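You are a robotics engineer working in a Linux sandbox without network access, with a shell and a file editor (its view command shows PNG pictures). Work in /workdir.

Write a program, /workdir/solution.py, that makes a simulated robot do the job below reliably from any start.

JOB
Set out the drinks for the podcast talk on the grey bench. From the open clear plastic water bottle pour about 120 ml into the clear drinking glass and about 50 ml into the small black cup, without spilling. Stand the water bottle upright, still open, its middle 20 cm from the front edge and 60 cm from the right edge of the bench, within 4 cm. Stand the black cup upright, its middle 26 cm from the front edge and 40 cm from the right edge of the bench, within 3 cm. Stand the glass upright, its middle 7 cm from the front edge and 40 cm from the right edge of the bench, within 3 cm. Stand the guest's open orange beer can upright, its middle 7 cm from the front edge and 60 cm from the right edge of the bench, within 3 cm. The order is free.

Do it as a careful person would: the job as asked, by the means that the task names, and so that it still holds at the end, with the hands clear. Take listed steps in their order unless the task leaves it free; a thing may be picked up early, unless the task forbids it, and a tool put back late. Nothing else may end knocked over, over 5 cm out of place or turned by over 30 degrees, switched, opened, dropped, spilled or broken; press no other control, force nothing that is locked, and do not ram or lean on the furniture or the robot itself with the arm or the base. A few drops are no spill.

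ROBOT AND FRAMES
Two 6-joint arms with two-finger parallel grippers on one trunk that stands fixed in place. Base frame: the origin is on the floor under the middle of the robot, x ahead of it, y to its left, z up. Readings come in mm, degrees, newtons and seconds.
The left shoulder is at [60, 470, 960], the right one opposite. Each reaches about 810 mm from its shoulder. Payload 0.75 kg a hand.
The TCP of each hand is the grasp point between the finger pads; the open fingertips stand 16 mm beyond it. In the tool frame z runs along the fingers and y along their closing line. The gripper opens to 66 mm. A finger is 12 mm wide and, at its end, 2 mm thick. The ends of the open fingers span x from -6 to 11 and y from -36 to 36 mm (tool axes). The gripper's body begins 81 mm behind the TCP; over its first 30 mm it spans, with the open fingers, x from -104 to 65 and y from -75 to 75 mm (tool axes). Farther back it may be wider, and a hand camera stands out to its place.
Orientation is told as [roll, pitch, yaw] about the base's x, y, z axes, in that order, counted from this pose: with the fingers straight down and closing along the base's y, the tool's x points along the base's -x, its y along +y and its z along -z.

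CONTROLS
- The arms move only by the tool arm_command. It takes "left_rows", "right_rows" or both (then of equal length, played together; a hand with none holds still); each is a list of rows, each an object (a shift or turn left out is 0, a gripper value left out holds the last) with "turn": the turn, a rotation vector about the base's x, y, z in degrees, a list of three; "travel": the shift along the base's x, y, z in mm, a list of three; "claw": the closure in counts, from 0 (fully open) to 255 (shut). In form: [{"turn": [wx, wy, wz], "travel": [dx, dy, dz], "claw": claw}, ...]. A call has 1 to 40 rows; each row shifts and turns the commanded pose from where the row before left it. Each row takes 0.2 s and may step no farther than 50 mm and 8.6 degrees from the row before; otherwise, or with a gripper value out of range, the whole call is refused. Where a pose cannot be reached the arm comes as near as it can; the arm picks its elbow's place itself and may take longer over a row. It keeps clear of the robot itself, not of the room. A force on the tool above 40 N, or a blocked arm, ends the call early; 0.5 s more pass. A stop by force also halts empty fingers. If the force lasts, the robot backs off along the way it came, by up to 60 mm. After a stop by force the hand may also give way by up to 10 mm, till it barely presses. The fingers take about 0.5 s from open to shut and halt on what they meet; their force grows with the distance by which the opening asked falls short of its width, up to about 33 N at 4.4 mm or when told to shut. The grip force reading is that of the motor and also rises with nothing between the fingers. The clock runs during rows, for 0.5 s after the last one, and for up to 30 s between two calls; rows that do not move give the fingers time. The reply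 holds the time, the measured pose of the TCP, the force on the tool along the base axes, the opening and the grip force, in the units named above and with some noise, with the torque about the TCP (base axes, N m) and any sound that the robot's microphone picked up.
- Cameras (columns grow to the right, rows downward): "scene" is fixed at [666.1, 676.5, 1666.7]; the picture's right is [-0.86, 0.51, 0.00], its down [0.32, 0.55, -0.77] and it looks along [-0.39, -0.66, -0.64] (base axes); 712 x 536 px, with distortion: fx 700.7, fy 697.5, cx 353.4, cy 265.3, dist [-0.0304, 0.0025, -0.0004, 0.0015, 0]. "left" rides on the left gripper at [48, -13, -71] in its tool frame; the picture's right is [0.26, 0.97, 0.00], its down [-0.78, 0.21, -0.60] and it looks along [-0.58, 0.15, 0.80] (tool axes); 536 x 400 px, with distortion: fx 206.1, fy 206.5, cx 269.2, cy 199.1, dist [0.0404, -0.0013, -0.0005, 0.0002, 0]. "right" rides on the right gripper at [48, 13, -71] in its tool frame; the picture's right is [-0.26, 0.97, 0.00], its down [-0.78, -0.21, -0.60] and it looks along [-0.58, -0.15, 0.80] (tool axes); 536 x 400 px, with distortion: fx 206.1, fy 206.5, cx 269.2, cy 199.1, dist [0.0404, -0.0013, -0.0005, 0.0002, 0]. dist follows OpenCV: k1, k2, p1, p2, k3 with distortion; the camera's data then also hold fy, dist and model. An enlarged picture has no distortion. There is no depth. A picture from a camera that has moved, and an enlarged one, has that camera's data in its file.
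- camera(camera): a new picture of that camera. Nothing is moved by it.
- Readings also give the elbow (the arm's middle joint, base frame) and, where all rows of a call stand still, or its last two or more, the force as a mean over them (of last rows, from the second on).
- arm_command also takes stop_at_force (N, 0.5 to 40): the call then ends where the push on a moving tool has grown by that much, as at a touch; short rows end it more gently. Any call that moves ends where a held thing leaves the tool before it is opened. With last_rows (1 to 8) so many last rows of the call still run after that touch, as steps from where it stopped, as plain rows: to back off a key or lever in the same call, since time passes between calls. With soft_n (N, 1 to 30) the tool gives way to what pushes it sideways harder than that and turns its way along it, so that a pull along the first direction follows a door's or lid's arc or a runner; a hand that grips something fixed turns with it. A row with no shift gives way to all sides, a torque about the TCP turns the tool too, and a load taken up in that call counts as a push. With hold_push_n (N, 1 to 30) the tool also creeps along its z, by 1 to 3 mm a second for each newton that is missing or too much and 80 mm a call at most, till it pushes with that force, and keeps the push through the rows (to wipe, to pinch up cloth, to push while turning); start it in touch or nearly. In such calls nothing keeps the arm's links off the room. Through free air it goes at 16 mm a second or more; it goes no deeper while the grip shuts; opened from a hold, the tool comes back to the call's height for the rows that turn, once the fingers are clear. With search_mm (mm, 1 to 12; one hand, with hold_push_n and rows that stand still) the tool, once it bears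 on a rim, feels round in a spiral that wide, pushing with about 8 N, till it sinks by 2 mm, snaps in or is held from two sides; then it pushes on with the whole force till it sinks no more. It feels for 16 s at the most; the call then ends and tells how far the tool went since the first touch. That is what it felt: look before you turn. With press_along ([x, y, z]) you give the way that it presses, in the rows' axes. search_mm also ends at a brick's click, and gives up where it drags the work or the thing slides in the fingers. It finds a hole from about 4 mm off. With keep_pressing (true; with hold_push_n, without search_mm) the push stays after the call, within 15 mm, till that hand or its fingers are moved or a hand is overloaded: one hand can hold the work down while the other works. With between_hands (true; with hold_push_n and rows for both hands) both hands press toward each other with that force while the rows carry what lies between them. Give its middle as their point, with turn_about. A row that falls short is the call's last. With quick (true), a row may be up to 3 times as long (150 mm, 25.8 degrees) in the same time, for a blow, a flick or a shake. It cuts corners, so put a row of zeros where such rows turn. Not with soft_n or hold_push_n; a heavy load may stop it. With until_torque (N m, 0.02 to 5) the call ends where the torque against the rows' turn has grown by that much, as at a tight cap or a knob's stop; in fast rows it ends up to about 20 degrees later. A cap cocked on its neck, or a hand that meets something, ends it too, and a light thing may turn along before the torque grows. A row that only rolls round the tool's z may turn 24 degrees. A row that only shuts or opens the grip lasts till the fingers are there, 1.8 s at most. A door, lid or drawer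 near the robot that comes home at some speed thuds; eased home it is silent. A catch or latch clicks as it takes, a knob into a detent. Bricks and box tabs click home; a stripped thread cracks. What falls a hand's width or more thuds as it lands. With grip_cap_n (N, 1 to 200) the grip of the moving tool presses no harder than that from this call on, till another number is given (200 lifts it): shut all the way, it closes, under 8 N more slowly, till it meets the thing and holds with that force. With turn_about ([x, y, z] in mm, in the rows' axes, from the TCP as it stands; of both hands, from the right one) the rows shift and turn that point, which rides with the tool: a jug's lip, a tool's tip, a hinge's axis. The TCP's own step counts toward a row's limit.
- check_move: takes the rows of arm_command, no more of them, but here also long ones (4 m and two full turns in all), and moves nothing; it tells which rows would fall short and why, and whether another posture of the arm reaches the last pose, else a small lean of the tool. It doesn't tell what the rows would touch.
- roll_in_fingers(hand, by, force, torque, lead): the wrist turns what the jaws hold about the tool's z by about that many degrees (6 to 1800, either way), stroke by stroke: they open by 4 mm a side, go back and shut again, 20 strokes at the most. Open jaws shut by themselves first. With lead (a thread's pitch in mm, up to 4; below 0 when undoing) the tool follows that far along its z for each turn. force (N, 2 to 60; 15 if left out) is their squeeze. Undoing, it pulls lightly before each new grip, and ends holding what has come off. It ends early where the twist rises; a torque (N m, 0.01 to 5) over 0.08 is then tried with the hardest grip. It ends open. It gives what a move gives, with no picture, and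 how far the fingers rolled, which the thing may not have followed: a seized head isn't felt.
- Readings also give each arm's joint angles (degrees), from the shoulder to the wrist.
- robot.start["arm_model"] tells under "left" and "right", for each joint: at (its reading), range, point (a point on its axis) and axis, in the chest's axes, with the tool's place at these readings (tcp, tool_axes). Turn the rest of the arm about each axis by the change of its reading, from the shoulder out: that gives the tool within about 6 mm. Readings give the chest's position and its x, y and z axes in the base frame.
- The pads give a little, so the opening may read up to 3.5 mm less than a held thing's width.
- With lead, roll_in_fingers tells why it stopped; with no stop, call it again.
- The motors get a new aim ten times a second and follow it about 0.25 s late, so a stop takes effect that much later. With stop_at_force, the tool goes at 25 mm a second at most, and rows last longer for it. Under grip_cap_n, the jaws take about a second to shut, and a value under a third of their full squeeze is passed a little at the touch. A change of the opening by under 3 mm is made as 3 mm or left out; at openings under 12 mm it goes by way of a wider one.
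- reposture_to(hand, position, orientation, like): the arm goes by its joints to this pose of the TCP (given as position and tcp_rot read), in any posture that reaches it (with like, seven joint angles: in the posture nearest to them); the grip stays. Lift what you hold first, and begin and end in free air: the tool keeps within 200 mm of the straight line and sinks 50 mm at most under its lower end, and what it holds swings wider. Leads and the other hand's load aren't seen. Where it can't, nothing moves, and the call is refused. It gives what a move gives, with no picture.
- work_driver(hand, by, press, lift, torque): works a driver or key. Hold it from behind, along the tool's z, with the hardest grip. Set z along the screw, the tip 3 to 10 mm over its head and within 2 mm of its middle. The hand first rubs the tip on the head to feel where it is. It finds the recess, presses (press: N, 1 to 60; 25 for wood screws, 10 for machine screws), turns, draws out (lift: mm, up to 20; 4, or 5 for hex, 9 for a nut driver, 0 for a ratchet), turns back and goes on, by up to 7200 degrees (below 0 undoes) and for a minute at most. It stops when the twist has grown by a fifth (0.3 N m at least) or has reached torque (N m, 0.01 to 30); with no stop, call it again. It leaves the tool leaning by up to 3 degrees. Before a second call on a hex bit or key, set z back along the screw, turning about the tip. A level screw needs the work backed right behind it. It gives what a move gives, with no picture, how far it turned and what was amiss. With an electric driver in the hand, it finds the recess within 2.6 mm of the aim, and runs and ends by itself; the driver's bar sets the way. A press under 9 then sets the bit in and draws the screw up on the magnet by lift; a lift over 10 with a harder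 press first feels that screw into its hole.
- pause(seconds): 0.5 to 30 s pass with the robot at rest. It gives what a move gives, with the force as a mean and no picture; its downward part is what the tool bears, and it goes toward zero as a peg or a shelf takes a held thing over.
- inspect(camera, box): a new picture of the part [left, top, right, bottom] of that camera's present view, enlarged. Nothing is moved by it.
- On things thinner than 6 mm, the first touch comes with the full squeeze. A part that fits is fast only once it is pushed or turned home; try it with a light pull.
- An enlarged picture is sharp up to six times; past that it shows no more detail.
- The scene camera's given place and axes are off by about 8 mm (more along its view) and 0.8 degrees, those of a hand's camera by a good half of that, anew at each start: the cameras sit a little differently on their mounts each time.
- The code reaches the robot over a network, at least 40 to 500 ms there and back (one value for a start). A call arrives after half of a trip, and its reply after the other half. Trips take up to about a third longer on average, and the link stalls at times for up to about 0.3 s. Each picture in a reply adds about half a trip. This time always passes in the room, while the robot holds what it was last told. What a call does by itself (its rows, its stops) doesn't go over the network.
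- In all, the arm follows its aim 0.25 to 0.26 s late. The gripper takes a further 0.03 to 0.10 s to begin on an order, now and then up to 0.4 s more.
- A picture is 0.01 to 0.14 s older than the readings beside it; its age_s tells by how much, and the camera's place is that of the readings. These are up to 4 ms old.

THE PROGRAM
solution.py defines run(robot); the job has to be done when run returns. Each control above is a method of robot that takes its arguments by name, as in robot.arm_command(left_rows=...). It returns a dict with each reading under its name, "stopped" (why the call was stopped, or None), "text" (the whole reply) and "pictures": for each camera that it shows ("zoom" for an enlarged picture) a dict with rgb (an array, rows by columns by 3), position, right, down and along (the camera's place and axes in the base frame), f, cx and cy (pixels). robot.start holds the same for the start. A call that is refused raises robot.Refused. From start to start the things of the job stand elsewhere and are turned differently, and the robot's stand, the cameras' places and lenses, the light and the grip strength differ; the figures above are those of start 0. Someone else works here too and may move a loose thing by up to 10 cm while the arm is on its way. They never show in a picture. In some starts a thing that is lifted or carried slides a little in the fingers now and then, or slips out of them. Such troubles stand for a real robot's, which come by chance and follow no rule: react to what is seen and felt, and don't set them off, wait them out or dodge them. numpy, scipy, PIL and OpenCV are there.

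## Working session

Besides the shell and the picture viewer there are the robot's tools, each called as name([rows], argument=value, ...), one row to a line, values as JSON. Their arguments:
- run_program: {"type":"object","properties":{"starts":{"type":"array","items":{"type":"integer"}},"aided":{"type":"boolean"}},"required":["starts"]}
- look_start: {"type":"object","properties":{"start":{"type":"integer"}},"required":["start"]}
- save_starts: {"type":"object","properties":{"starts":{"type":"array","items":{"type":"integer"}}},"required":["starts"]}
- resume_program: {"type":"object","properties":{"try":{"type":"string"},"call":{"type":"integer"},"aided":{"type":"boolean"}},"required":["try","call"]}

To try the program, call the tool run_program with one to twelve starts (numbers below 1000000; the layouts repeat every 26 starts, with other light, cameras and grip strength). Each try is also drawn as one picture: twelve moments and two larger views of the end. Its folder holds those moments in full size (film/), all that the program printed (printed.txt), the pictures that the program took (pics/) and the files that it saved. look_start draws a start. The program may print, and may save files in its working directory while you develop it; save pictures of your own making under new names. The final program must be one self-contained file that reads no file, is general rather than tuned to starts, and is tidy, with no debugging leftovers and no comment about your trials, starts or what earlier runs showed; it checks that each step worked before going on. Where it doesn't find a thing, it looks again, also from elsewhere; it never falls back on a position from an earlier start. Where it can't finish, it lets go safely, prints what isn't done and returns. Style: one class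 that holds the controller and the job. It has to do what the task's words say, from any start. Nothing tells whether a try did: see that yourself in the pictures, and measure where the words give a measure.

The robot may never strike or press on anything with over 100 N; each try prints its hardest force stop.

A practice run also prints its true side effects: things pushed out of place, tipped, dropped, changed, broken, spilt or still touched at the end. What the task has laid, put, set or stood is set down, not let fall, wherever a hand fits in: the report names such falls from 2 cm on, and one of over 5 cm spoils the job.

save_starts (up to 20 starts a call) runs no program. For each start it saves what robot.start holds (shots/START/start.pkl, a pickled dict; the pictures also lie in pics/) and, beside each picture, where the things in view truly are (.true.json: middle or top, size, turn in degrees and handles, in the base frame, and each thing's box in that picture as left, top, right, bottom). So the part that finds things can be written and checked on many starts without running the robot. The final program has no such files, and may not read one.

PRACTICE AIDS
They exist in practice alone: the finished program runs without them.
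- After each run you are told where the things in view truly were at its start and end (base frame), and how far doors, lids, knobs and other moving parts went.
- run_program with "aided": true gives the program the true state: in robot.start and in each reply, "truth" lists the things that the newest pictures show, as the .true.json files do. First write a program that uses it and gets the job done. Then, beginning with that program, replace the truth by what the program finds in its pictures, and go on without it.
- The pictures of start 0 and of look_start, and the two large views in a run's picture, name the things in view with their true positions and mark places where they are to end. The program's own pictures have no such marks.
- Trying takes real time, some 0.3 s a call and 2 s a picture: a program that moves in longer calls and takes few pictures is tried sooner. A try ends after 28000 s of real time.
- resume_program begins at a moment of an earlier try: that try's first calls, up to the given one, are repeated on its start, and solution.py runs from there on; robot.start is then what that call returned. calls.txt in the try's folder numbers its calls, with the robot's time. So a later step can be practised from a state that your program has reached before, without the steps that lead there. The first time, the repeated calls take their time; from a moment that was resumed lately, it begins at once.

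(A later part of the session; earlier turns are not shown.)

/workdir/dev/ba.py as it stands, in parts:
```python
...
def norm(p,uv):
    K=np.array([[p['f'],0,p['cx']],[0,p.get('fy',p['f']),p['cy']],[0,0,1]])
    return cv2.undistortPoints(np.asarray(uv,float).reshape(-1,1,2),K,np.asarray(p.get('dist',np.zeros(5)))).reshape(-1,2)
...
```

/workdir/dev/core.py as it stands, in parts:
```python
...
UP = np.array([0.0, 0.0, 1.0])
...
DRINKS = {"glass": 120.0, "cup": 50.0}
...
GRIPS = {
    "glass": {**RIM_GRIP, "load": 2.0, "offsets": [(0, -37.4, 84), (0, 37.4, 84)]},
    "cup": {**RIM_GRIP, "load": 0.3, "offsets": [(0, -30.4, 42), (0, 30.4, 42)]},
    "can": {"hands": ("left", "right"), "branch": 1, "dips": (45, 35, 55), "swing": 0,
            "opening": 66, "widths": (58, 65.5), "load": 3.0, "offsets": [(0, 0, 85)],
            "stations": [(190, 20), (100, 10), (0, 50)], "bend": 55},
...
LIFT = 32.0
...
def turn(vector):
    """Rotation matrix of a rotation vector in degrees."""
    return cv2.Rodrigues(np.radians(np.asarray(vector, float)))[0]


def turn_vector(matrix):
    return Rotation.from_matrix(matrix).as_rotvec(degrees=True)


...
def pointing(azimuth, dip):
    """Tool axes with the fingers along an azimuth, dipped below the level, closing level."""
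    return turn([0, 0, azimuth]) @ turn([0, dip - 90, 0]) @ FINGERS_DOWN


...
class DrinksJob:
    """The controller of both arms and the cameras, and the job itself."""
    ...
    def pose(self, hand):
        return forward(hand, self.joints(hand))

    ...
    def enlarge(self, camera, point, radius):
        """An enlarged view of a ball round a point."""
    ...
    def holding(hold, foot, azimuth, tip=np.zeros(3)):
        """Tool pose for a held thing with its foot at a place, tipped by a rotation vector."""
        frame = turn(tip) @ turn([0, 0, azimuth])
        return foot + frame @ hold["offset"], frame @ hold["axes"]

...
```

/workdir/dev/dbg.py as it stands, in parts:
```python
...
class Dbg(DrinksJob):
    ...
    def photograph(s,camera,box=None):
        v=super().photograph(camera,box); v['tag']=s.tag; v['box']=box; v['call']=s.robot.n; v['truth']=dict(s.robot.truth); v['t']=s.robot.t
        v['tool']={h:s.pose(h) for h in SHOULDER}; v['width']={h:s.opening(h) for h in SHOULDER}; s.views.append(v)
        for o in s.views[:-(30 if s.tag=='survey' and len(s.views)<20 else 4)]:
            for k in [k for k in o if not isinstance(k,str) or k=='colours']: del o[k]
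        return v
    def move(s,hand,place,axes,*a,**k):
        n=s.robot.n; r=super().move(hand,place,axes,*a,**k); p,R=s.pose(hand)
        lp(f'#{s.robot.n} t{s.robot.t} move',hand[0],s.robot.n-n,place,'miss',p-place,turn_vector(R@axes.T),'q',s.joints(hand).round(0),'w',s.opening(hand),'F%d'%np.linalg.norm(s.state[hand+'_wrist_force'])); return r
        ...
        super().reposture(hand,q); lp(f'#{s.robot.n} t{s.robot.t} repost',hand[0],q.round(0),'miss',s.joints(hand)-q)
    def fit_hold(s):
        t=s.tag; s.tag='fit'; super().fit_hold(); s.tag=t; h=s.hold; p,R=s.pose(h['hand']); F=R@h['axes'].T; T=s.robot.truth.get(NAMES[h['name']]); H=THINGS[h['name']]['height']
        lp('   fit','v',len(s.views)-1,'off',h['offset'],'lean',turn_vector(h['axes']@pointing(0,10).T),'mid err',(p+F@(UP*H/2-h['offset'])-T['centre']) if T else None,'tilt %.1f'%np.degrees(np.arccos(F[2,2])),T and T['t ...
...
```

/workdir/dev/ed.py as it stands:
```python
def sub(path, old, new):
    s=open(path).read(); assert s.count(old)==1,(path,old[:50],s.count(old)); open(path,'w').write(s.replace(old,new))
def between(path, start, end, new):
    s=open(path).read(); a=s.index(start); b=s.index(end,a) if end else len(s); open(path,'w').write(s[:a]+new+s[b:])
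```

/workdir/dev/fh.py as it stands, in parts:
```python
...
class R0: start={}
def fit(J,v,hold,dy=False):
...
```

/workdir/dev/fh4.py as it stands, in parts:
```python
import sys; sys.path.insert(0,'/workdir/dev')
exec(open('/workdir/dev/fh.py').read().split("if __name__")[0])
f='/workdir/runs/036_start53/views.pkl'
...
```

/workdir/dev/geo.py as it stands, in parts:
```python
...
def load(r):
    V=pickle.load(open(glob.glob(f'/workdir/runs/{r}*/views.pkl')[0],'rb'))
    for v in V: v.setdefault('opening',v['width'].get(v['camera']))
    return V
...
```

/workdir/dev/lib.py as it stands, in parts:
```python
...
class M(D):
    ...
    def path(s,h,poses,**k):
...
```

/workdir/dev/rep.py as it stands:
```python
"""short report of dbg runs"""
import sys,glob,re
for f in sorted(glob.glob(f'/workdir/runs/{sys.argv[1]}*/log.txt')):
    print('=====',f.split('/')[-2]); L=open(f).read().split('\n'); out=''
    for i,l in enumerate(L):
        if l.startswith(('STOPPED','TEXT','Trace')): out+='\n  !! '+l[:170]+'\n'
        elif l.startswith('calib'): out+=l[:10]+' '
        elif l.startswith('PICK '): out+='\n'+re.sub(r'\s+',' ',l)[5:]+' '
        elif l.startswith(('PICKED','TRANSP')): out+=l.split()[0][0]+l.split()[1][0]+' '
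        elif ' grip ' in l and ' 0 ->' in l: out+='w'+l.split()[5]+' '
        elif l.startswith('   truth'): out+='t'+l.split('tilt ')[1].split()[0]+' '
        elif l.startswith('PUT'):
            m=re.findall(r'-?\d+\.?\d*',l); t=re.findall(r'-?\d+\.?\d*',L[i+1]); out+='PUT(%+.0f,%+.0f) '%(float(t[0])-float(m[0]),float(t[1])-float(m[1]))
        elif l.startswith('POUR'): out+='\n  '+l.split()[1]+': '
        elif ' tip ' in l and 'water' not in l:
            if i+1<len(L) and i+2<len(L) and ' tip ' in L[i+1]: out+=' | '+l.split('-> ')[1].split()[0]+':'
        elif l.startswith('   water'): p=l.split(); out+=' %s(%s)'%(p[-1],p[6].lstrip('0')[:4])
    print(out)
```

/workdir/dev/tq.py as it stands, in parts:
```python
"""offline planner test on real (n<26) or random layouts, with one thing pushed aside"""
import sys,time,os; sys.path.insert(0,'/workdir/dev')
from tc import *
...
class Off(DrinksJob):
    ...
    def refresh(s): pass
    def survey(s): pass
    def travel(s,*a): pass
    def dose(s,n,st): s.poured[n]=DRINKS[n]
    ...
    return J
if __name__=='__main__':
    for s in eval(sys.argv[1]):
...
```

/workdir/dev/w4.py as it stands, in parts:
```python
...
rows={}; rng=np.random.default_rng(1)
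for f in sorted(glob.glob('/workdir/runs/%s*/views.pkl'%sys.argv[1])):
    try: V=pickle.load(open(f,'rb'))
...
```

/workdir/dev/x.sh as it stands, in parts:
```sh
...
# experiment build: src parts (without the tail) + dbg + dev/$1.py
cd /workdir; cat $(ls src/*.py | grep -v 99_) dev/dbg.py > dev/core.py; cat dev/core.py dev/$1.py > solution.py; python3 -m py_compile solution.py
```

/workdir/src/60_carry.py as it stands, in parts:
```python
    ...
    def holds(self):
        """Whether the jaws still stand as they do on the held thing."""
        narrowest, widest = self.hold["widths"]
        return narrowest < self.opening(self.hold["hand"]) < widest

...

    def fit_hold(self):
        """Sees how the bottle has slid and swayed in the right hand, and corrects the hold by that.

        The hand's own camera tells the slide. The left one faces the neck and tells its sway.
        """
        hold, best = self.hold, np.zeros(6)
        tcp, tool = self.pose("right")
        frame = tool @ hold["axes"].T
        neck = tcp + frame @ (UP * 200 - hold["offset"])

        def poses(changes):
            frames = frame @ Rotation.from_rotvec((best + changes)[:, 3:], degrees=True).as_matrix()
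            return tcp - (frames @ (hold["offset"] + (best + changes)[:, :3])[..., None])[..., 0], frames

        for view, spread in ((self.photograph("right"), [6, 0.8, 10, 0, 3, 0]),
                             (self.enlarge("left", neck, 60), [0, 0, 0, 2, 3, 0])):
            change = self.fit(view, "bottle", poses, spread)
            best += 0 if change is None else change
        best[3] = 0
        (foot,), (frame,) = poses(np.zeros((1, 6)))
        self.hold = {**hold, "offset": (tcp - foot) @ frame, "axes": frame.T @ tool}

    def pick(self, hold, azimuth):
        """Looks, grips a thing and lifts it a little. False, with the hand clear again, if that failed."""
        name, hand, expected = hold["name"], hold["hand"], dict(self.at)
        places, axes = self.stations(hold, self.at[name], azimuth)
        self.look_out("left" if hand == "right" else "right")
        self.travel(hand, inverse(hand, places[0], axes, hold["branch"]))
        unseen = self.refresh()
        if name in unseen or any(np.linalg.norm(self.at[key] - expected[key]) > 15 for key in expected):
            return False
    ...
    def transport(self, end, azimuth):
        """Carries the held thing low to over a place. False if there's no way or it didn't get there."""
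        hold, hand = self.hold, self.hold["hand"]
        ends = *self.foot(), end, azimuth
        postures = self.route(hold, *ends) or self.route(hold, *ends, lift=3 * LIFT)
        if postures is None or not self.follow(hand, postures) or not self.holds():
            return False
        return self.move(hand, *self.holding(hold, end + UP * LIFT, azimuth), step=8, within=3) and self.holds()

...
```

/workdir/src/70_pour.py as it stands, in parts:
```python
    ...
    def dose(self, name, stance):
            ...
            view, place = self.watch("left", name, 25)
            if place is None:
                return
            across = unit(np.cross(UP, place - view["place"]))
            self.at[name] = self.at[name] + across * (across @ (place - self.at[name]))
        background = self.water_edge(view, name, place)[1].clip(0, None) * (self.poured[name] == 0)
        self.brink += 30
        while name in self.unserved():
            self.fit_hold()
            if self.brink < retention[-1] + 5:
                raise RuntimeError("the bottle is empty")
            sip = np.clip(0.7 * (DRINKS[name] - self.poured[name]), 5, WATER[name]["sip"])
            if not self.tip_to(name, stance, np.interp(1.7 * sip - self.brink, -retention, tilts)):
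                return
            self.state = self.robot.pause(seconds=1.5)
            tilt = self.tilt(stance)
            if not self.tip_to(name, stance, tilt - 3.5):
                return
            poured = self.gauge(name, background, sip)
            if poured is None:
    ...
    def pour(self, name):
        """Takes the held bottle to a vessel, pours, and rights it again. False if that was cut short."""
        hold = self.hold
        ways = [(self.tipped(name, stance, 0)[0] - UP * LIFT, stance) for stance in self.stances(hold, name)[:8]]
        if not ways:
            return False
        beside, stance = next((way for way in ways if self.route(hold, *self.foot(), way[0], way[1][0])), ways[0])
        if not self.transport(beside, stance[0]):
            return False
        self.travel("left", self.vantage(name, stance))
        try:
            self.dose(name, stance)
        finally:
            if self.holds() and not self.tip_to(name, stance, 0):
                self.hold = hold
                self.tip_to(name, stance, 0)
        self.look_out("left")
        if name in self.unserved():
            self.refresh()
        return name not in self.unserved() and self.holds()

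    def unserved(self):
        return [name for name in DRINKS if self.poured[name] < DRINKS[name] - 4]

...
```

resume_program(try="037_start58", call=304, aided=true)

```text
start 58: the program ran to its end; ended at 509 s after 22 calls; force stops 0; side effects: glass tipped; spilled 121 ml, which were soaked up; glass is still touched; picture: runs/040_start58/film.png
truly, at the start (base frame, mm): water bottle middle [572.0, -99.0, 1021.0], turned 20.0 degrees; glass middle [551.0, -244.0, 961.0], turned -179.0 degrees; mixing cup middle [418.0, -251.0, 940.0], turned -95.0 degrees; open beer can middle [342.0, 142.0, 972.0], turned -87.0 degrees; green spray bottle trigger middle [628.0, 474.0, 1105.0], turned to -0.0 degrees (shut 0.0, open 20.0); green spray bottle middle [598.0, 463.0, 1032.0], turned -160.0 degrees; face towel middle [471.0, -476.0, 918.0], its own corners [[316.0, -317.0, 918.0], [313.0, -620.0, 921.0], [617.0, -628.0, 918.0], [619.0, -326.0, 918.0]], 100% lying open; foam windscreen middle [600.0, 745.0, 1126.0], turned -90.0 degrees; hair dryer middle [617.0, 268.0, 942.0], turned -90.0 degrees; cutting comb middle [615.0, 600.0, 917.0], turned 0.0 degrees; neck brush middle [700.0, 525.0, 980.0], turned -90.0 degrees; desk microphone middle [600.0, 745.0, 1022.0], turned -90.0 degrees; hair dryer switch middle [612.0, 227.0, 968.0], slid to 0.0 (shut 0.0, open 12.0)
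truly, at the end (base frame, mm): water bottle middle [435.0, -51.0, 1021.0], turned 31.0 degrees; glass middle [604.0, -543.0, 1274.0], turned -136.0 degrees; mixing cup middle [502.0, -249.0, 940.0], turned -98.0 degrees; open beer can middle [312.0, -50.0, 972.0], turned -101.0 degrees; towel warmer door middle [691.0, -445.0, 1062.0], turned to -0.0 degrees (shut 0.0, open 88.0); towel warmer middle [810.0, -445.0, 1035.0], turned -90.0 degrees; face towel middle [471.0, -476.0, 918.0], its own corners [[316.0, -317.0, 918.0], [313.0, -620.0, 920.0], [617.0, -628.0, 918.0], [619.0, -326.0, 918.0]], 100% lying open; lid middle [500.0, 80.0, 921.0], turned -90.0 degrees; hair dryer middle [617.0, 268.0, 942.0], turned -90.0 degrees
truly, parts that move: green spray bottle trigger turns from 0 (shut) to 20 (open) degrees: -0 at the start, -0 to -0 on the way, -0 at the end; hair dryer switch slides from 0 (shut) to 12 (open) mm: 0 at the start, 0 to 0 on the way, 0 at the end; stock cabinet top drawer slides from 0 (shut) to 430 (open) mm: 0 at the start, 0 to 0 on the way, 0 at the end; towel warmer door turns from 0 (shut) to 88 (open) degrees: -0 at the start, -0 to -0 on the way, -0 at the end; UV steriliser power key slides from 0 (shut) to 2 (open) mm: -0 at the start, -0 to -0 on the way, -0 at the end; UV steriliser door turns from 0 (shut) to 88 (open) degrees: -0 at the start, -0 to -0 on the way, -0 at the end
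right 42.62543134671525 True
[  -3.7   -8.4   91.9    3.9   66.8 -157.1]
[  -3.9   -8.5   91.9    6.1   13.8 -158.7]
4.7
   truth glass [604.0, -543.0, 1274.0] tilt 110 yaw -136.0 [1208.0, 1340.0]
```

```bash
cd /workdir; python3 dev/rep.py 034_start29; python3 dev/rep.py 035; grep -n -B6 -A8 "STOPPED" runs/034_start29/log.txt | cut -c1-260 | head -40; grep -n "fit v" runs/035_start29/log.txt | cut -c1-140
```

```text
===== 034_start29
calib 1219 
cup [ 0. -30.4 42. ] dip 60.0 az 22.75 w5.3 PT t1 TT t1 PUT(+1,-1) t0 
glass [ 0. -37.4 84. ] dip 60.0 az 23.06 w5.3 PT t3 TT t3 PUT(+4,-3) t0 
bottle [ 3. 0. 90.] dip 10.0 az 21.14 w57.1 PT t1 TT t1 
  glass:  24(.006) | 66.4: 32(.003) | 75.4: 15(.007) | 78.9: 214(.005) | 82.0: 37(.043) 37(.041) | 83.0: 69(.045) 69(.050) | 83.8: 96(.059) 97(.060) | 84.5: 112(.058) 113(.059) | 84.5: 113(.069) 114(.064) | 84.3: 118(.064) 119(.057)TT t3 
  cup:  1(1.17) | 84.7: 1(1.27) | 85.2: 38(.897) 38(.892) | 84.8: 38(.954) 38(.984) | 85.9: 50(.942) 51(.925)TT t1 PUT(-2,-4) t0 
can [ 0. 0. 85.] dip 45.0 az -50.04 w62.4 PT t1 
  !! STOPPED 265 stopped in row 9 (left hand): the held thing left the tool; the commanded pose is now the measured one

  !! TEXT 265 stopped in row 9 (left hand): the held thing left the tool; the commanded pose is now the measured one
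TF t0 PUT(+21,+49) t0 
can [ 0. 0. 85.] dip 45.0 az -58.38 w62.7 PT t1 TT t0 PUT(-2,+1) t0 
===== 035_start29
t86  | 82.1:t86  | 82.3:t88  | 83.6:t90 
257-WATCH 8 can [-0.6  0.6  0. ]
258-#262 t616.5 move l 1 [ 435.6   24.8 1000. ] miss [-0.8 -1.4 -1.1] [ 0.1 -0.  -0.1] q [-50.  19.  87.  -0.  29.   0.] w 66.1 F5
259-#263 grip l 0 -> 62.4 32.2 [434.5  23.2 997.6]
260-#264 t620.5 move l 1 [ 435.6   24.8 1030.9] miss [ 1.7 -1.5  6.4] [-0.8 -0.8 -0.1] q [-50.  17.  83.  -0.  34.   1.] w 62.4 F11
261-PICKED True
262-   truth can [437.0, 26.0, 1012.0] tilt 1 yaw 74.0 [954.0, 1070.0]
263:STOPPED 265 stopped in row 9 (left hand): the held thing left the tool; the commanded pose is now the measured one
264-TEXT 265 stopped in row 9 (left hand): the held thing left the tool; the commanded pose is now the measured one
265-#266 t625.3 repost l [-62.  28.  62.   0.  41.   0.] miss [ 0.   2.   0.4  0.   0.4 -0.1]
266-TRANSPORTED False [ 360. -100.  915.]
267-   truth can [381.0, -59.0, 974.0] tilt 0 yaw 52.0 [916.0, 1031.0]
268-#267 grip l 66 -> 65.5 0.1 [ 361.4 -101.2 1047.4]
269-#268 t629.9 move l 1 [ 361.4 -101.2 1097.4] miss [ 0.   1.5 -3.1] [0.4 0.1 0.1] q [-62.  30.  52.   1.  51.  -0.] w 65.5 F25
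270-#269 t632.0 move l 1 [ 326.6  -36.6 1125.4] miss [-0.2 -0.4 -2.3] [ 0.4  0.3 -0.1] q [-62.  14.  72.   1.  48.  -0.] w 65.5 F20
271-#270 t633.7 move l 1 [ 295.3   21.5 1196.6] miss [0.2 0.1 2.5] [ 0.4 -0.1  0.1] q [-63.   2.  73.   1.  58.  -0.] w 65.5 F7
```

```bash
cd /workdir && python3 - <<'E'
import sys; sys.path.insert(0,'dev')
from ed import *
P='src/60_carry.py'
between(P,'    def fit_hold(self','    def pick(self','''    def fit_hold(self, witness=None):
        """Sees how the bottle has slid and swayed in the jaws, and corrects the hold by that.

        The hand's own camera tells the slide. A witness, a camera that faces the neck, tells the sway better.
        """
        hold, best = self.hold, np.zeros(6)
        tcp, tool = self.pose(hold["hand"])
        frame = tool @ hold["axes"].T

        def poses(changes):
            frames = frame @ Rotation.from_rotvec((best + changes)[:, 3:], degrees=True).as_matrix()
            return tcp - (frames @ (hold["offset"] + (best + changes)[:, :3])[..., None])[..., 0], frames

        views = [(self.photograph(hold["hand"]), [6, 0.8, 15, 0, 4, 0])]
        if witness:
            views.append((self.enlarge(witness, tcp + frame @ (UP * 200 - hold["offset"]), 60), [0, 0, 0, 2, 3, 0]))
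        for view, spread in views:
            change = self.fit(view, "bottle", poses, spread)
            best += 0 if change is None else change
        best[3] = 0
        (foot,), (frame,) = poses(np.zeros((1, 6)))
        self.hold = {**hold, "offset": (tcp - foot) @ frame, "axes": frame.T @ tool}

    def sits_well(self):
        """Whether the bottle still sits in the jaws near enough as it was taken to pour with it."""
        slide = self.hold["offset"] - GRIPS["bottle"]["offsets"][0]
        sway = turn_vector(self.hold["axes"] @ pointing(0, GRIPS["bottle"]["dips"][0]).T)
        return np.abs(slide).max() < 24 and np.linalg.norm(sway) < 14

''')
sub(P,'''        return self.move(hand, *self.holding(hold, end + UP * LIFT, azimuth), step=8, within=3) and self.holds()''','''        if hold["name"] == "bottle":
            self.fit_hold()
        return self.move(hand, *self.holding(self.hold, end + UP * LIFT, azimuth), step=8, within=3) and self.holds()''')
P='src/70_pour.py'
sub(P,'''            self.fit_hold()
''','''            self.fit_hold("left")
            if not self.sits_well():
                return
''')
sub(P,'if not self.transport(beside, stance[0]):','if not self.transport(beside, stance[0]) or not self.sits_well():')
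sub(P,'sip = np.clip(0.7 * (DRINKS[name] - self.poured[name]), 5,','sip = np.clip(0.6 * (DRINKS[name] - self.poured[name]), 4,')
sub(P,'DRINKS[name] - 4]','DRINKS[name] - 3]')
sub('dev/dbg.py','''    def fit_hold(s):
        t=s.tag; s.tag='fit'; super().fit_hold();''','''    def fit_hold(s,w=None):
        t=s.tag; s.tag='fit' if w else 'fit0'; super().fit_hold(w);''')
sub('dev/tq.py','    def survey(s): pass','    def survey(s): pass\n    def sits_well(s): return True')
E
cat > dev/fh5.py <<'E'
import sys; sys.path.insert(0,'/workdir/dev')
exec(open('/workdir/dev/fh.py').read().split("if __name__")[0])
for f in sorted(glob.glob('/workdir/runs/%s*/views.pkl'%sys.argv[1])):
    V=pickle.load(open(f,'rb'))
    c=pickle.load(open(f.replace('views','cal'),'rb')); J=DrinksJob(R0()); J.joint_error,J.mount_error=c['je'],c['me']
    W=[v for i,v in enumerate(V) if v['tag']==sys.argv[2] and (v['camera']=='right' or v['tag']=='fit0')]; print(f)
    for v in W[::int(sys.argv[3])]:
      out=''
      for dz,lean in ((0,0),(-32,0),(-32,8),(-20,-8),(15,10)):
        J.hold={'hand':v['camera'],'offset':np.array([3,0,90.+dz]),'axes':turn([0,lean,0])@pointing(0,10)}
        J.pose=lambda h:v['tool'][h]; J.photograph=lambda c:v; J.fit_hold(); h=J.hold
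        out+=' | %5.1f %5.1f %4.1f'%(h['offset'][0],h['offset'][2],turn_vector(h['axes']@pointing(0,10).T)[1])
      print(out)
E
sh dev/x.sh e18; python3 dev/fh5.py 037 fit 4
```

```text
/workdir/runs/037_start58/views.pkl
 |  -2.7  82.8  1.6 |  -2.8  82.6  1.7 |  -2.7  82.7  1.6 |  -2.8  82.8  1.6 |  -2.4  82.8  1.4
 |  -3.2  82.2  2.2 |  -3.1  82.3  2.1 |  -3.3  82.2  2.2 |  -2.2  83.5  0.2 |  -2.9  82.4  2.0
 |  -2.1  82.4  1.7 |  -2.6  82.3  2.0 |  -2.5  82.4  1.9 |  -2.3  82.5  2.0 |  -6.2  81.3  3.6
 |  -2.2  82.9  1.6 |  -2.3  82.9  1.5 |  -2.2  82.8  1.6 |  -1.8  83.1  1.0 |  -2.3  83.0  1.7
/workdir/runs/037_start59/views.pkl
 |   1.1  83.5  0.9 |   1.2  83.5  0.9 |   0.4  83.1  1.3 |   0.7  83.3  1.1 |   1.4  83.6  0.8
 |   0.4  83.1  1.4 |   0.2  82.9  1.6 |   0.6  83.2  1.4 |   0.1  83.1  1.3 |   0.7  83.1  1.5
 |   0.1  83.3  1.4 |  -0.1  83.2  1.6 |  -0.3  83.1  1.7 |   0.4  83.6  1.2 |  -0.5  83.0  1.7
/workdir/runs/037_start61/views.pkl
 |  -0.4  82.1  1.3 |  -0.9  81.8  1.6 |  -0.4  82.2  1.2 |  -0.5  82.4  1.5 |  -1.4  81.4  2.7
 |  -0.8  81.7  2.0 |  -0.6  81.7  2.1 |  -0.6  81.8  2.0 |  -0.9  81.7  1.9 |  -0.7  81.6  2.0
 |  -0.3  82.0  2.0 |  -0.4  82.0  2.0 |  -0.3  82.0  2.0 |  -0.1  82.2  1.8 |  -0.6  81.9  2.1
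 |  -0.5  82.5  1.7 |  -0.7  82.3  1.8 |  -0.4  82.5  1.7 |  -0.8  82.0  1.8 |  -0.7  82.3  1.8
/workdir/runs/037_start71/views.pkl
 |  -0.3  82.9  1.6 |  -0.4  82.9  1.6 |  -0.3  83.0  1.6 |  -0.9  82.8  1.5 |  -0.3  82.9  1.5
 |  -1.3  83.1  1.9 |  -1.1  83.3  1.9 |  -1.4  82.9  1.9 |  -1.0  83.1  1.6 |  -0.3  83.4  1.6
 |   0.1  84.2  1.4 |  -0.2  83.9  1.4 |  -0.2  83.9  1.5 |  -0.3  83.9  1.2 |  -0.4  83.6  1.2
```

run_program(starts=[29,143,144,146], aided=true)

```text
start 29: the program ran to its end; ended at 477 s after 295 calls; force stops 0; side effects: none; picture: runs/041_start29/film.png
truly, at the start (base frame, mm): water bottle middle [591.0, -81.0, 1021.0], turned -48.0 degrees; glass middle [612.0, -233.0, 961.0], turned 45.0 degrees; mixing cup middle [479.0, -292.0, 940.0], turned 171.0 degrees; open beer can middle [433.0, 26.0, 972.0], turned 73.0 degrees; green spray bottle trigger middle [678.0, 424.0, 1105.0], turned to -0.0 degrees (shut 0.0, open 20.0); green spray bottle middle [648.0, 413.0, 1032.0], turned -160.0 degrees; foam windscreen middle [650.0, 695.0, 1126.0], turned -90.0 degrees; desk microphone middle [650.0, 695.0, 1022.0], turned -90.0 degrees; cutting comb middle [665.0, 550.0, 917.0], turned 0.0 degrees
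truly, at the end (base frame, mm): water bottle middle [489.0, -101.0, 1021.0], turned -44.0 degrees; glass middle [368.0, -292.0, 961.0], turned 56.0 degrees; mixing cup middle [549.0, -296.0, 940.0], turned 169.0 degrees; open beer can middle [361.0, -104.0, 972.0], turned 62.0 degrees; face towel middle [521.0, -526.0, 918.0], its own corners [[366.0, -367.0, 918.0], [363.0, -670.0, 921.0], [667.0, -678.0, 918.0], [669.0, -376.0, 918.0]], 100% lying open
truly, parts that move: green spray bottle trigger turns from 0 (shut) to 20 (open) degrees: -0 at the start, -0 to -0 on the way, -0 at the end; towel warmer door turns from 0 (shut) to 88 (open) degrees: -0 at the start, -0 to -0 on the way, -0 at the end; UV steriliser door turns from 0 (shut) to 88 (open) degrees: -0 at the start, -0 to -0 on the way, -0 at the end; UV steriliser power key slides from 0 (shut) to 2 (open) mm: -0 at the start, -0 to -0 on the way, -0 at the end; hair dryer switch slides from 0 (shut) to 12 (open) mm: 0 at the start, 0 to 0 on the way, 0 at the end; stock cabinet top drawer slides from 0 (shut) to 430 (open) mm: 0 at the start, 0 to 0 on the way, 0 at the end; towel warmer power key slides from 0 (shut) to 2 (open) mm: -0 at the start, -0 to -0 on the way, -0 at the end
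Done: 124 ml in the glass, 54 ml in the cup.
{'cup': array([-1.,  2.]), 'glass': array([8., 6.]), 'bottle': array([-0., -0.]), 'can': array([ 1., -5.])}

start 143: the program ran to its end; ended at 485 s after 302 calls; force stops 0; side effects: none; picture: runs/041_start143/film.png
truly, at the start (base frame, mm): water bottle middle [526.0, -60.0, 1021.0], turned 154.0 degrees; glass middle [388.0, -163.0, 961.0], turned 0.0 degrees; mixing cup middle [287.0, -74.0, 940.0], turned 2.0 degrees; work bench top [610.0, 250.0, 915.0], turned -90.0 degrees; open beer can middle [326.0, 245.0, 972.0], turned -90.0 degrees; green spray bottle trigger middle [628.0, 474.0, 1105.0], turned to -0.0 degrees (shut 0.0, open 20.0); green spray bottle middle [597.0, 463.0, 1032.0], turned -160.0 degrees; foam windscreen middle [600.0, 745.0, 1126.0], turned -90.0 degrees; hair dryer middle [617.0, 268.0, 942.0], turned -90.0 degrees; cutting comb middle [615.0, 600.0, 917.0], turned 0.0 degrees; desk microphone middle [600.0, 745.0, 1022.0], turned -90.0 degrees; neck brush middle [700.0, 525.0, 980.0], turned -90.0 degrees; hair dryer switch middle [612.0, 228.0, 968.0], slid to 0.0 (shut 0.0, open 12.0); face towel middle [471.0, -476.0, 918.0], its own corners [[316.0, -317.0, 918.0], [313.0, -620.0, 921.0], [617.0, -628.0, 918.0], [619.0, -326.0, 918.0]], 100% lying open
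truly, at the end (base frame, mm): water bottle middle [437.0, -44.0, 1021.0], turned 160.0 degrees; glass middle [315.0, -250.0, 961.0], turned 2.0 degrees; mixing cup middle [501.0, -248.0, 940.0], turned -17.0 degrees; work bench top [610.0, 250.0, 915.0], turned -90.0 degrees; open beer can middle [314.0, -55.0, 972.0], turned -114.0 degrees; lid middle [500.0, 80.0, 921.0], turned -90.0 degrees; face towel middle [471.0, -476.0, 918.0], its own corners [[316.0, -317.0, 918.0], [313.0, -620.0, 921.0], [617.0, -628.0, 918.0], [619.0, -326.0, 918.0]], 100% lying open; hair dryer middle [617.0, 268.0, 942.0], turned -90.0 degrees
truly, parts that move: green spray bottle trigger turns from 0 (shut) to 20 (open) degrees: -0 at the start, -0 to -0 on the way, -0 at the end; hair dryer switch slides from 0 (shut) to 12 (open) mm: 0 at the start, 0 to 0 on the way, 0 at the end; towel warmer door turns from 0 (shut) to 88 (open) degrees: -0 at the start, -0 to -0 on the way, -0 at the end; towel warmer power key slides from 0 (shut) to 2 (open) mm: -0 at the start, -0 to -0 on the way, -0 at the end; UV steriliser power key slides from 0 (shut) to 2 (open) mm: -0 at the start, -0 to -0 on the way, -0 at the end; UV steriliser door turns from 0 (shut) to 88 (open) degrees: -0 at the start, -0 to -0 on the way, -0 at the end; stock cabinet top drawer slides from 0 (shut) to 430 (open) mm: 0 at the start, 0 to 0 on the way, 0 at the end
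Done: 118 ml in the glass, 48 ml in the cup.
{'cup': array([ 0., -0.]), 'glass': array([ 6., -0.]), 'bottle': array([-3.,  3.]), 'can': array([ 4., -7.])}

start 144: the program ran to its end; ended at 541 s after 405 calls; force stops 0; side effects: none; picture: runs/041_start144/film.png
truly, at the start (base frame, mm): water bottle middle [516.0, -51.0, 1021.0], turned 162.0 degrees; glass middle [552.0, -166.0, 961.0], turned -31.0 degrees; mixing cup middle [277.0, -147.0, 940.0], turned -42.0 degrees; open beer can middle [280.0, 80.0, 972.0], turned 66.0 degrees; green spray bottle trigger middle [628.0, 474.0, 1105.0], turned to -0.0 degrees (shut 0.0, open 20.0); green spray bottle middle [598.0, 463.0, 1032.0], turned -160.0 degrees; foam windscreen middle [600.0, 745.0, 1126.0], turned -90.0 degrees; hair dryer middle [617.0, 268.0, 942.0], turned -90.0 degrees; cutting comb middle [615.0, 600.0, 917.0], turned 0.0 degrees; face towel middle [471.0, -476.0, 918.0], its own corners [[316.0, -317.0, 918.0], [313.0, -620.0, 921.0], [617.0, -628.0, 918.0], [619.0, -326.0, 918.0]], 100% lying open; desk microphone middle [600.0, 745.0, 1022.0], turned -90.0 degrees; neck brush middle [700.0, 525.0, 980.0], turned -90.0 degrees; hair dryer switch middle [612.0, 227.0, 968.0], slid to 0.0 (shut 0.0, open 12.0)
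truly, at the end (base frame, mm): water bottle middle [438.0, -53.0, 1021.0], turned 167.0 degrees; glass middle [306.0, -246.0, 961.0], turned 25.0 degrees; mixing cup middle [501.0, -250.0, 940.0], turned -65.0 degrees; open beer can middle [311.0, -50.0, 972.0], turned 63.0 degrees; lid middle [500.0, 80.0, 921.0], turned -90.0 degrees; face towel middle [471.0, -476.0, 918.0], its own corners [[316.0, -317.0, 918.0], [313.0, -620.0, 921.0], [617.0, -628.0, 918.0], [619.0, -326.0, 918.0]], 100% lying open; hair dryer middle [617.0, 268.0, 942.0], turned -90.0 degrees
truly, parts that move: green spray bottle trigger turns from 0 (shut) to 20 (open) degrees: -0 at the start, -0 to -0 on the way, -0 at the end; hair dryer switch slides from 0 (shut) to 12 (open) mm: 0 at the start, 0 to 0 on the way, 0 at the end; towel warmer door turns from 0 (shut) to 88 (open) degrees: -0 at the start, -0 to -0 on the way, -0 at the end; towel warmer power key slides from 0 (shut) to 2 (open) mm: -0 at the start, -0 to -0 on the way, -0 at the end; UV steriliser power key slides from 0 (shut) to 2 (open) mm: -0 at the start, -0 to -0 on the way, -0 at the end; UV steriliser door turns from 0 (shut) to 88 (open) degrees: -0 at the start, -0 to -0 on the way, -0 at the end; stock cabinet top drawer slides from 0 (shut) to 430 (open) mm: 0 at the start, 0 to 0 on the way, 0 at the end
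Done: 120 ml in the glass, 47 ml in the cup.
{'cup': array([ 10., -11.]), 'glass': array([ 6., -8.]), 'bottle': array([-2., -2.]), 'can': array([ 2., -0.])}

start 146: the program ran to its end; ended at 467 s after 317 calls; force stops 0; side effects: none; picture: runs/041_start146/film.png
truly, at the start (base frame, mm): water bottle middle [470.0, -68.0, 1021.0], turned 26.0 degrees; glass middle [425.0, -218.0, 961.0], turned 97.0 degrees; mixing cup middle [302.0, -139.0, 940.0], turned 29.0 degrees; work bench top [610.0, 250.0, 915.0], turned -90.0 degrees; open beer can middle [306.0, 174.0, 972.0], turned 1.0 degrees; green spray bottle trigger middle [628.0, 474.0, 1105.0], turned to -0.0 degrees (shut 0.0, open 20.0); green spray bottle middle [598.0, 463.0, 1032.0], turned -160.0 degrees; hair dryer middle [617.0, 268.0, 942.0], turned -90.0 degrees; cutting comb middle [615.0, 600.0, 917.0], turned 0.0 degrees; desk microphone middle [600.0, 745.0, 1022.0], turned -90.0 degrees; neck brush middle [700.0, 525.0, 980.0], turned -90.0 degrees; hair dryer switch middle [612.0, 227.0, 968.0], slid to 0.0 (shut 0.0, open 12.0); face towel middle [471.0, -476.0, 918.0], its own corners [[316.0, -317.0, 918.0], [313.0, -620.0, 921.0], [617.0, -628.0, 918.0], [619.0, -326.0, 918.0]], 100% lying open
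truly, at the end (base frame, mm): water bottle middle [443.0, -52.0, 1021.0], turned 36.0 degrees; glass middle [306.0, -249.0, 961.0], turned 96.0 degrees; mixing cup middle [506.0, -251.0, 940.0], turned 28.0 degrees; work bench top [610.0, 250.0, 915.0], turned -90.0 degrees; open beer can middle [313.0, -59.0, 972.0], turned -12.0 degrees; lid middle [500.0, 80.0, 921.0], turned -90.0 degrees; face towel middle [471.0, -476.0, 918.0], its own corners [[316.0, -317.0, 918.0], [313.0, -620.0, 921.0], [617.0, -628.0, 918.0], [619.0, -326.0, 918.0]], 100% lying open
truly, parts that move: green spray bottle trigger turns from 0 (shut) to 20 (open) degrees: -0 at the start, -0 to -0 on the way, -0 at the end; hair dryer switch slides from 0 (shut) to 12 (open) mm: 0 at the start, 0 to 0 on the way, 0 at the end; towel warmer door turns from 0 (shut) to 88 (open) degrees: -0 at the start, -0 to -0 on the way, -0 at the end; towel warmer power key slides from 0 (shut) to 2 (open) mm: -0 at the start, -0 to -0 on the way, -0 at the end; UV steriliser power key slides from 0 (shut) to 2 (open) mm: -0 at the start, -0 to -0 on the way, -0 at the end; UV steriliser door turns from 0 (shut) to 88 (open) degrees: -0 at the start, -0 to -0 on the way, -0 at the end; stock cabinet top drawer slides from 0 (shut) to 430 (open) mm: 0 at the start, 0 to 0 on the way, 0 at the end
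Done: 130 ml in the glass, 50 ml in the cup.
{'cup': array([7., 1.]), 'glass': array([-3.,  5.]), 'bottle': array([3., 1.]), 'can': array([ 4., -5.])}
```

```bash
cd /workdir; python3 dev/rep.py 041; for s in 29 146; do grep -n "fit v" runs/041_start$s/log.txt | cut -c1-140; echo; done; grep "search" runs/041_start144/log.txt | awk '{print $2,$3,$5,$(NF-3),$(NF-2),$(NF-1),$NF}' | tail -48 | paste - - - - | cut -c1-200
```

```text
===== 041_start143
calib 1244 
cup [ 0. -30.4 42. ] dip 60.0 az 49.94 w5.1 PT t5 TT t5 PUT(-2,+1) t0 
glass [ 0. -37.4 84. ] dip 60.0 az 43.03 w5.1 PT t3 TT t3 PUT(+3,+0) t0 
bottle [ 3. 0. 90.] dip 10.0 az 26.23 w59.2 PT t1 TT t1 
  glass:  8(.006) | 66.9: 16(.004) | 74.7: 9(.004) | 78.8: 148(.004) | 81.9: 22(.031) 22(.029) | 83.4: 47(.041) 47(.041) | 84.6: 68(.046) 68(.045) | 86.3: 99(.058) 99(.057) | 86.2: 111(.061) 111(.060) | 86.2: 118(.059) 118(.068)TT t1 
  cup:  2(.365) | 86.0: 7(1.07) 7(1.13) | 86.9: 25(1.09) 25(1.12) | 87.8: 39(1.10) 39(1.06) | 88.1: 43(1.09) 43(1.12) | 87.8: 45(1.05) 45(1.08) | 88.0: 48(1.10) 48(1.05)TT t0 PUT(-3,+3) t0 
can [ 0. 0. 85.] dip 45.0 az -39.99 w63.2 PT t2 TT t1 PUT(+0,-4) t0 
===== 041_start144
calib 1064 
cup [ 0. -30.4 42. ] dip 60.0 az 55.79 w5.2 PT t3 TT t6 PUT(+8,-2) t0 
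glass [ 0. -37.4 84. ] dip 60.0 az 10.78 PF t0 
glass [ 0. -37.4 84. ] dip 60.0 az 10.84 w5.2 PT t2 TT t3 PUT(+12,-2) t0 
glass [ 0. -37.4 84. ] dip 60.0 az 39.42 PF t0 
glass [ 0. -37.4 84. ] dip 60.0 az 39.42 w5.2 PT t3 TT t3 PUT(+12,-5) t0 
glass [ 0. -37.4 84. ] dip 60.0 az 39.28 PF t0 
glass [ 0. -37.4 84. ] dip 60.0 az 39.25 w4.4 PT t2 TT t2 PUT(+11,-6) t0 
glass [ 0. -37.4 84. ] dip 60.0 az 39.56 w4.0 PT t4 TT t4 PUT(+4,+1) t0 
bottle [ 3. 0. 90.] dip 10.0 az 28.17 w58.4 PT t1 TT t1 
  glass:  209(.005) | 66.7: 202(.005) | 75.3: 209(.005) | 79.3: 212(.003) | 82.3: 26(.032) 26(.034) | 83.7: 55(.039) 56(.052) | 85.3: 81(.053) 81(.051) | 86.1: 106(.063) 106(.054) | 85.7: 114(.059) 114(.057) | 86.1: 120(.065) 120(.066)TT t1 
  cup:  2(1.19) | 86.0: 10(1.07) 9(1.12) | 87.2: 32(1.05) 31(1.09) | 87.6: 43(1.06) 42(1.03) | 87.7: 48(1.07) 46(1.07)TT t1 PUT(+6,-7) t0 
can [ 0. 0. 85.] dip 45.0 az -61.36 w62.4 PT t1 TT t1 PUT(+9,-1) t0 
===== 041_start146
calib 1025 
cup [ 0. -30.4 42. ] dip 60.0 az 53.33 w5.1 PT t4 TT t6 PUT(+0,-1) t0 
glass [ 0. 37.4 84. ] dip 60.0 az 34.33 w5.8 PT t4 TT t4 PUT(-7,+3) t0 
bottle [ 3. 0. 90.] dip 10.0 az 19.22 w58.5 PT t0 TT t1 
  glass:  42(.003) | 67.1: 1(.003) | 75.0: 250(.003) | 78.9: 2(.005) | 81.2: 7(.033) 8(.034) | 83.2: 37(.026) 35(.027) | 84.5: 61(.037) 61(.032) | 85.8: 85(.030) 85(.028) | 86.8: 104(.043) 104(.039) | 86.1: 104(.042) 104(.044) | 87.0: 115(.052) 115(.052) | 87.4: 130(.057) 131(.055)TT t1 
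  cup:  3(.438) | 87.3: 11(1.09) 14(1.09) | 88.5: 33(.999) 32(.964) | 88.4: 38(.987) 38(1.08) | 88.8: 45(1.01) 45(1.03) | 88.6: 45(1.04) 46(1.02) | 89.0: 49(1.03) 50(1.08)TT t1 PUT(-4,-0) t0 
can [ 0. 0. 85.] dip 45.0 az -49.41 w63.1 PT t2 TT t1 PUT(-3,-6) t0 
===== 041_start29
calib 1226 
cup [ 0. 30.4 42. ] dip 60.0 az 22.77 w4.8 PT t4 TT t4 PUT(-1,+3) t0 
glass [ 0. 37.4 84. ] dip 60.0 az 23.06 w4.2 PT t4 TT t6 PUT(+9,+8) t0 
bottle [ 3. 0. 90.] dip 10.0 az 21.14 w57.4 PT t0 TT t1 
  glass:  100(.005) | 66.7: 36(.006) | 74.9: 261(.005) | 78.7: 36(.005) | 81.5: 31(.030) 31(.023) | 82.4: 53(.053) 54(.044) | 84.2: 80(.059) 80(.060) | 85.5: 107(.062) 106(.061) | 85.4: 117(.060) 117(.057) | 85.5: 124(.063) 124(.052)TT t1 
  cup:  1(1.13) | 85.9: 9(.966) 9(.974) | 87.0: 26(.968) 26(.977) | 87.5: 40(1.05) 41(1.05) | 87.6: 46(1.01) 46(.984) | 88.0: 54(.986) 54(1.00)TT t2 PUT(-2,-0) t0 
can [ 0. 0. 85.] dip 45.0 az -50.0 w62.7 PT t1 TT t0 PUT(+2,-2) t0 
115:   fit v 42 off [ 6.2  0.  90. ] lean [-0.   4.1 -0. ] mid err [-0.7 -1.5  3.1] tilt 4.2 3
126:   fit v 46 off [ 6.2  1.  91. ] lean [0.  2.9 0. ] mid err [-0.8  1.2  2.8] tilt 54.8 55
131:   fit v 49 off [ 6.4  1.8 90.8] lean [0.  2.9 0. ] mid err [-1.4  0.7  1.8] tilt 63.3 63
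136:   fit v 52 off [ 7.3  2.4 90.2] lean [0.  2.5 0. ] mid err [-2.3  1.2  2.7] tilt 71.6 71
141:   fit v 55 off [ 6.4  1.8 90.9] lean [0.  2.7 0. ] mid err [-1.1  1.3  2.3] tilt 75.0 75
148:   fit v 59 off [ 6.3  1.8 90.6] lean [0.  3.1 0. ] mid err [-1.7  1.2  1.5] tilt 78.0 78
155:   fit v 63 off [ 6.4  1.7 90.8] lean [0.  2.4 0. ] mid err [-1.2  0.9  1.3] tilt 79.5 79
162:   fit v 67 off [ 6.6  1.7 90.7] lean [0.  2.6 0. ] mid err [-1.4  1.3  1.5] tilt 80.8 81
169:   fit v 71 off [ 6.5  1.6 91.4] lean [0.  2.6 0. ] mid err [-1.   1.2  1.9] tilt 82.1 82
176:   fit v 75 off [ 6.7  2.  91.1] lean [0. 3. 0.] mid err [-1.3  0.4  1.5] tilt 81.9 82
185:   fit v 78 off [ 5.7  1.1 90.3] lean [0.  3.9 0. ] mid err [ 0.2 -2.6  3.5] tilt 1.1 0
196:   fit v 82 off [ 6.6  1.1 90.8] lean [0.  3.7 0. ] mid err [-0.6  0.7  1.8] tilt 82.0 82
203:   fit v 86 off [ 6.5  2.2 91.1] lean [0.  4.1 0. ] mid err [-1.1 -0.3  1.9] tilt 82.2 83
210:   fit v 90 off [ 6.5  1.8 91.1] lean [0.  4.1 0. ] mid err [-0.9  0.3  0.9] tilt 83.7 84
217:   fit v 94 off [ 6.4  1.8 91.1] lean [0.  4.2 0. ] mid err [-0.6 -0.   1.5] tilt 84.0 84
224:   fit v 98 off [ 6.9  1.6 90.9] lean [0.  3.7 0. ] mid err [-0.8  0.2  1.1] tilt 84.2 84
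233:   fit v 101 off [ 9.4  0.9 89.9] lean [0.  8.7 0. ] mid err [-0.7 -1.   3.2] tilt 4.9 3

114:   fit v 42 off [ 0.1  0.4 80.4] lean [-0.   1.5  0. ] mid err [3.8 0.9 5.8] tilt 1.9 1
125:   fit v 46 off [ 0.6  1.3 81.6] lean [-0.  -0.5  0. ] mid err [3.3 2.8 4.5] tilt 55.7 55
130:   fit v 49 off [ 0.5  1.8 81.6] lean [-0.  -0.3  0. ] mid err [3.3 2.2 4.8] tilt 64.2 64
135:   fit v 52 off [-0.4  1.3 81.3] lean [-0.  0.  0.] mid err [3.4 3.5 4.1] tilt 71.9 71
140:   fit v 55 off [-0.2  1.3 81.4] lean [0.  0.1 0. ] mid err [2.9 3.8 4. ] tilt 75.5 75
147:   fit v 59 off [ 0.1  1.5 81.7] lean [ 0.  -0.3  0. ] mid err [3.2 2.6 3.3] tilt 78.2 78
154:   fit v 63 off [ 0.5  1.4 81.7] lean [ 0.  -0.4  0. ] mid err [3.2 2.6 3.6] tilt 80.0 79
161:   fit v 67 off [ 0.5  1.6 81.8] lean [ 0.  -0.2  0. ] mid err [2.9 2.5 4. ] tilt 80.9 80
168:   fit v 71 off [ 0.3  1.4 81.5] lean [ 0. -1.  0.] mid err [3.  3.6 3.6] tilt 82.5 82
175:   fit v 75 off [ 0.   1.2 81.6] lean [ 0.  -0.9  0. ] mid err [3.6 3.3 3.3] tilt 83.6 83
182:   fit v 79 off [ 0.5  1.2 81.6] lean [ 0.  -1.1  0. ] mid err [2.9 3.7 3.4] tilt 82.2 81
189:   fit v 83 off [ 0.2  1.2 81.4] lean [ 0.  -0.2  0. ] mid err [3.  3.5 3.7] tilt 83.5 83
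198:   fit v 86 off [-1.1  0.8 79.9] lean [0.  1.9 0. ] mid err [ 4.9 -0.   6.2] tilt 2.8 1
209:   fit v 90 off [ 0.5  1.7 84.1] lean [0.  3.1 0. ] mid err [6.6 2.8 4. ] tilt 82.9 83
216:   fit v 94 off [ 0.7  1.6 84. ] lean [0.  3.2 0. ] mid err [6.1 3.5 4.5] tilt 83.1 83
223:   fit v 98 off [ 0.8  1.5 84.3] lean [0. 3. 0.] mid err [6.2 2.6 4.3] tilt 84.9 85
230:   fit v 102 off [ 0.8  1.7 84.4] lean [0. 3. 0.] mid err [5.7 3.2 4.6] tilt 84.9 85
237:   fit v 106 off [ 0.8  2.  84.2] lean [0.  3.2 0. ] mid err [5.9 3.  5.2] tilt 85.1 85
244:   fit v 110 off [ 0.8  1.9 84.6] lean [0.  2.9 0. ] mid err [6.5 3.2 5.2] tilt 85.3 85
253:   fit v 113 off [ 2.1  0.4 84.3] lean [0.  2.4 0. ] mid err [3.8 0.8 4.3] tilt 0.5 1

bottle v57 r8 0.42 err [-5.2 1.2]	cup v57 r8 err [ 0.7 -8.8]	glass v57 r8 0.46 err [-8.1 2.2]	can v62 r8 0.67 err [-7.4 0.6]
bottle v62 r8 0.42 err [-5.8 2.6]	cup v62 r8 err [ 0.7 -8.8]	glass v62 r8 err [ 1.4 -9.1]	can v65 r8 0.69 err [-7.4 0.4]
bottle v65 r8 err [-5.4 1. ]	cup v65 r8 err [ 0.7 -8.8]	glass v65 r8 0.43 err [-8. 3.1]	can v68 r8 0.67 err [-7.6 0.8]
bottle v68 r8 0.41 err [-5.6 2.6]	cup v68 r8 err [ 0.7 -8.8]	glass v68 r8 err [ 1.4 -9.3]	can v71 r8 0.67 err [-7.8 0.6]
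bottle v71 r8 0.41 err [-4.2 -0.6]	cup v71 r8 err [ 0.7 -8.8]	glass v71 r8 err [ 1.8 -8.5]	glass v71 r130 0.43 err [-8.4 2.7]
can v76 r8 0.67 err [-7.6 0.8]	bottle v76 r8 0.42 err [-6. 3.]	cup v76 r8 err [ 0.7 -8.8]	glass v76 r8 0.53 err [-1. -7.8]
can v79 r8 err [-7.6 -0. ]	bottle v79 r8 0.42 err [-5.6 1.2]	cup v79 r8 err [ 0.7 -8.8]	glass v79 r8 0.44 err [-8.6 2.2]
can v84 r8 0.66 err [-7.6 0.8]	bottle v84 r8 err [-6.2 3. ]	cup v84 r8 err [ 0.7 -8.8]	glass v84 r8 err [ 1.2 -9.4]
can v87 r8 0.61 err [-6.8 -0.8]	bottle v87 r8 err [ 1. -8.]	cup v87 r8 err [ 0.7 -8.8]	glass v87 r8 [ 0.8 -9. ]
can v148 r8 0.66 err [-7.2 0.4]	cup v148 r8 err [ 0.9 -8.8]	glass v148 r8 err [ 1.5 -9.8]	bottle v148 r8 err [-7.2 2. ]
can v151 r8 0.67 err [-7.8 1.8]	cup v151 r8 err [ 1.1 -8.8]	glass v151 r8 err [ 1.7 -9.8]	bottle v151 r8 0.43 err [-8.2 3.4]
cup v156 r8 err [ 0.9 -8.8]	glass v156 r8 err [ 1.7 -9.8]	bottle v156 r8 0.37 err [-7.6 2.6]	can v156 r8 0.65 err [-7. 1.7]
```

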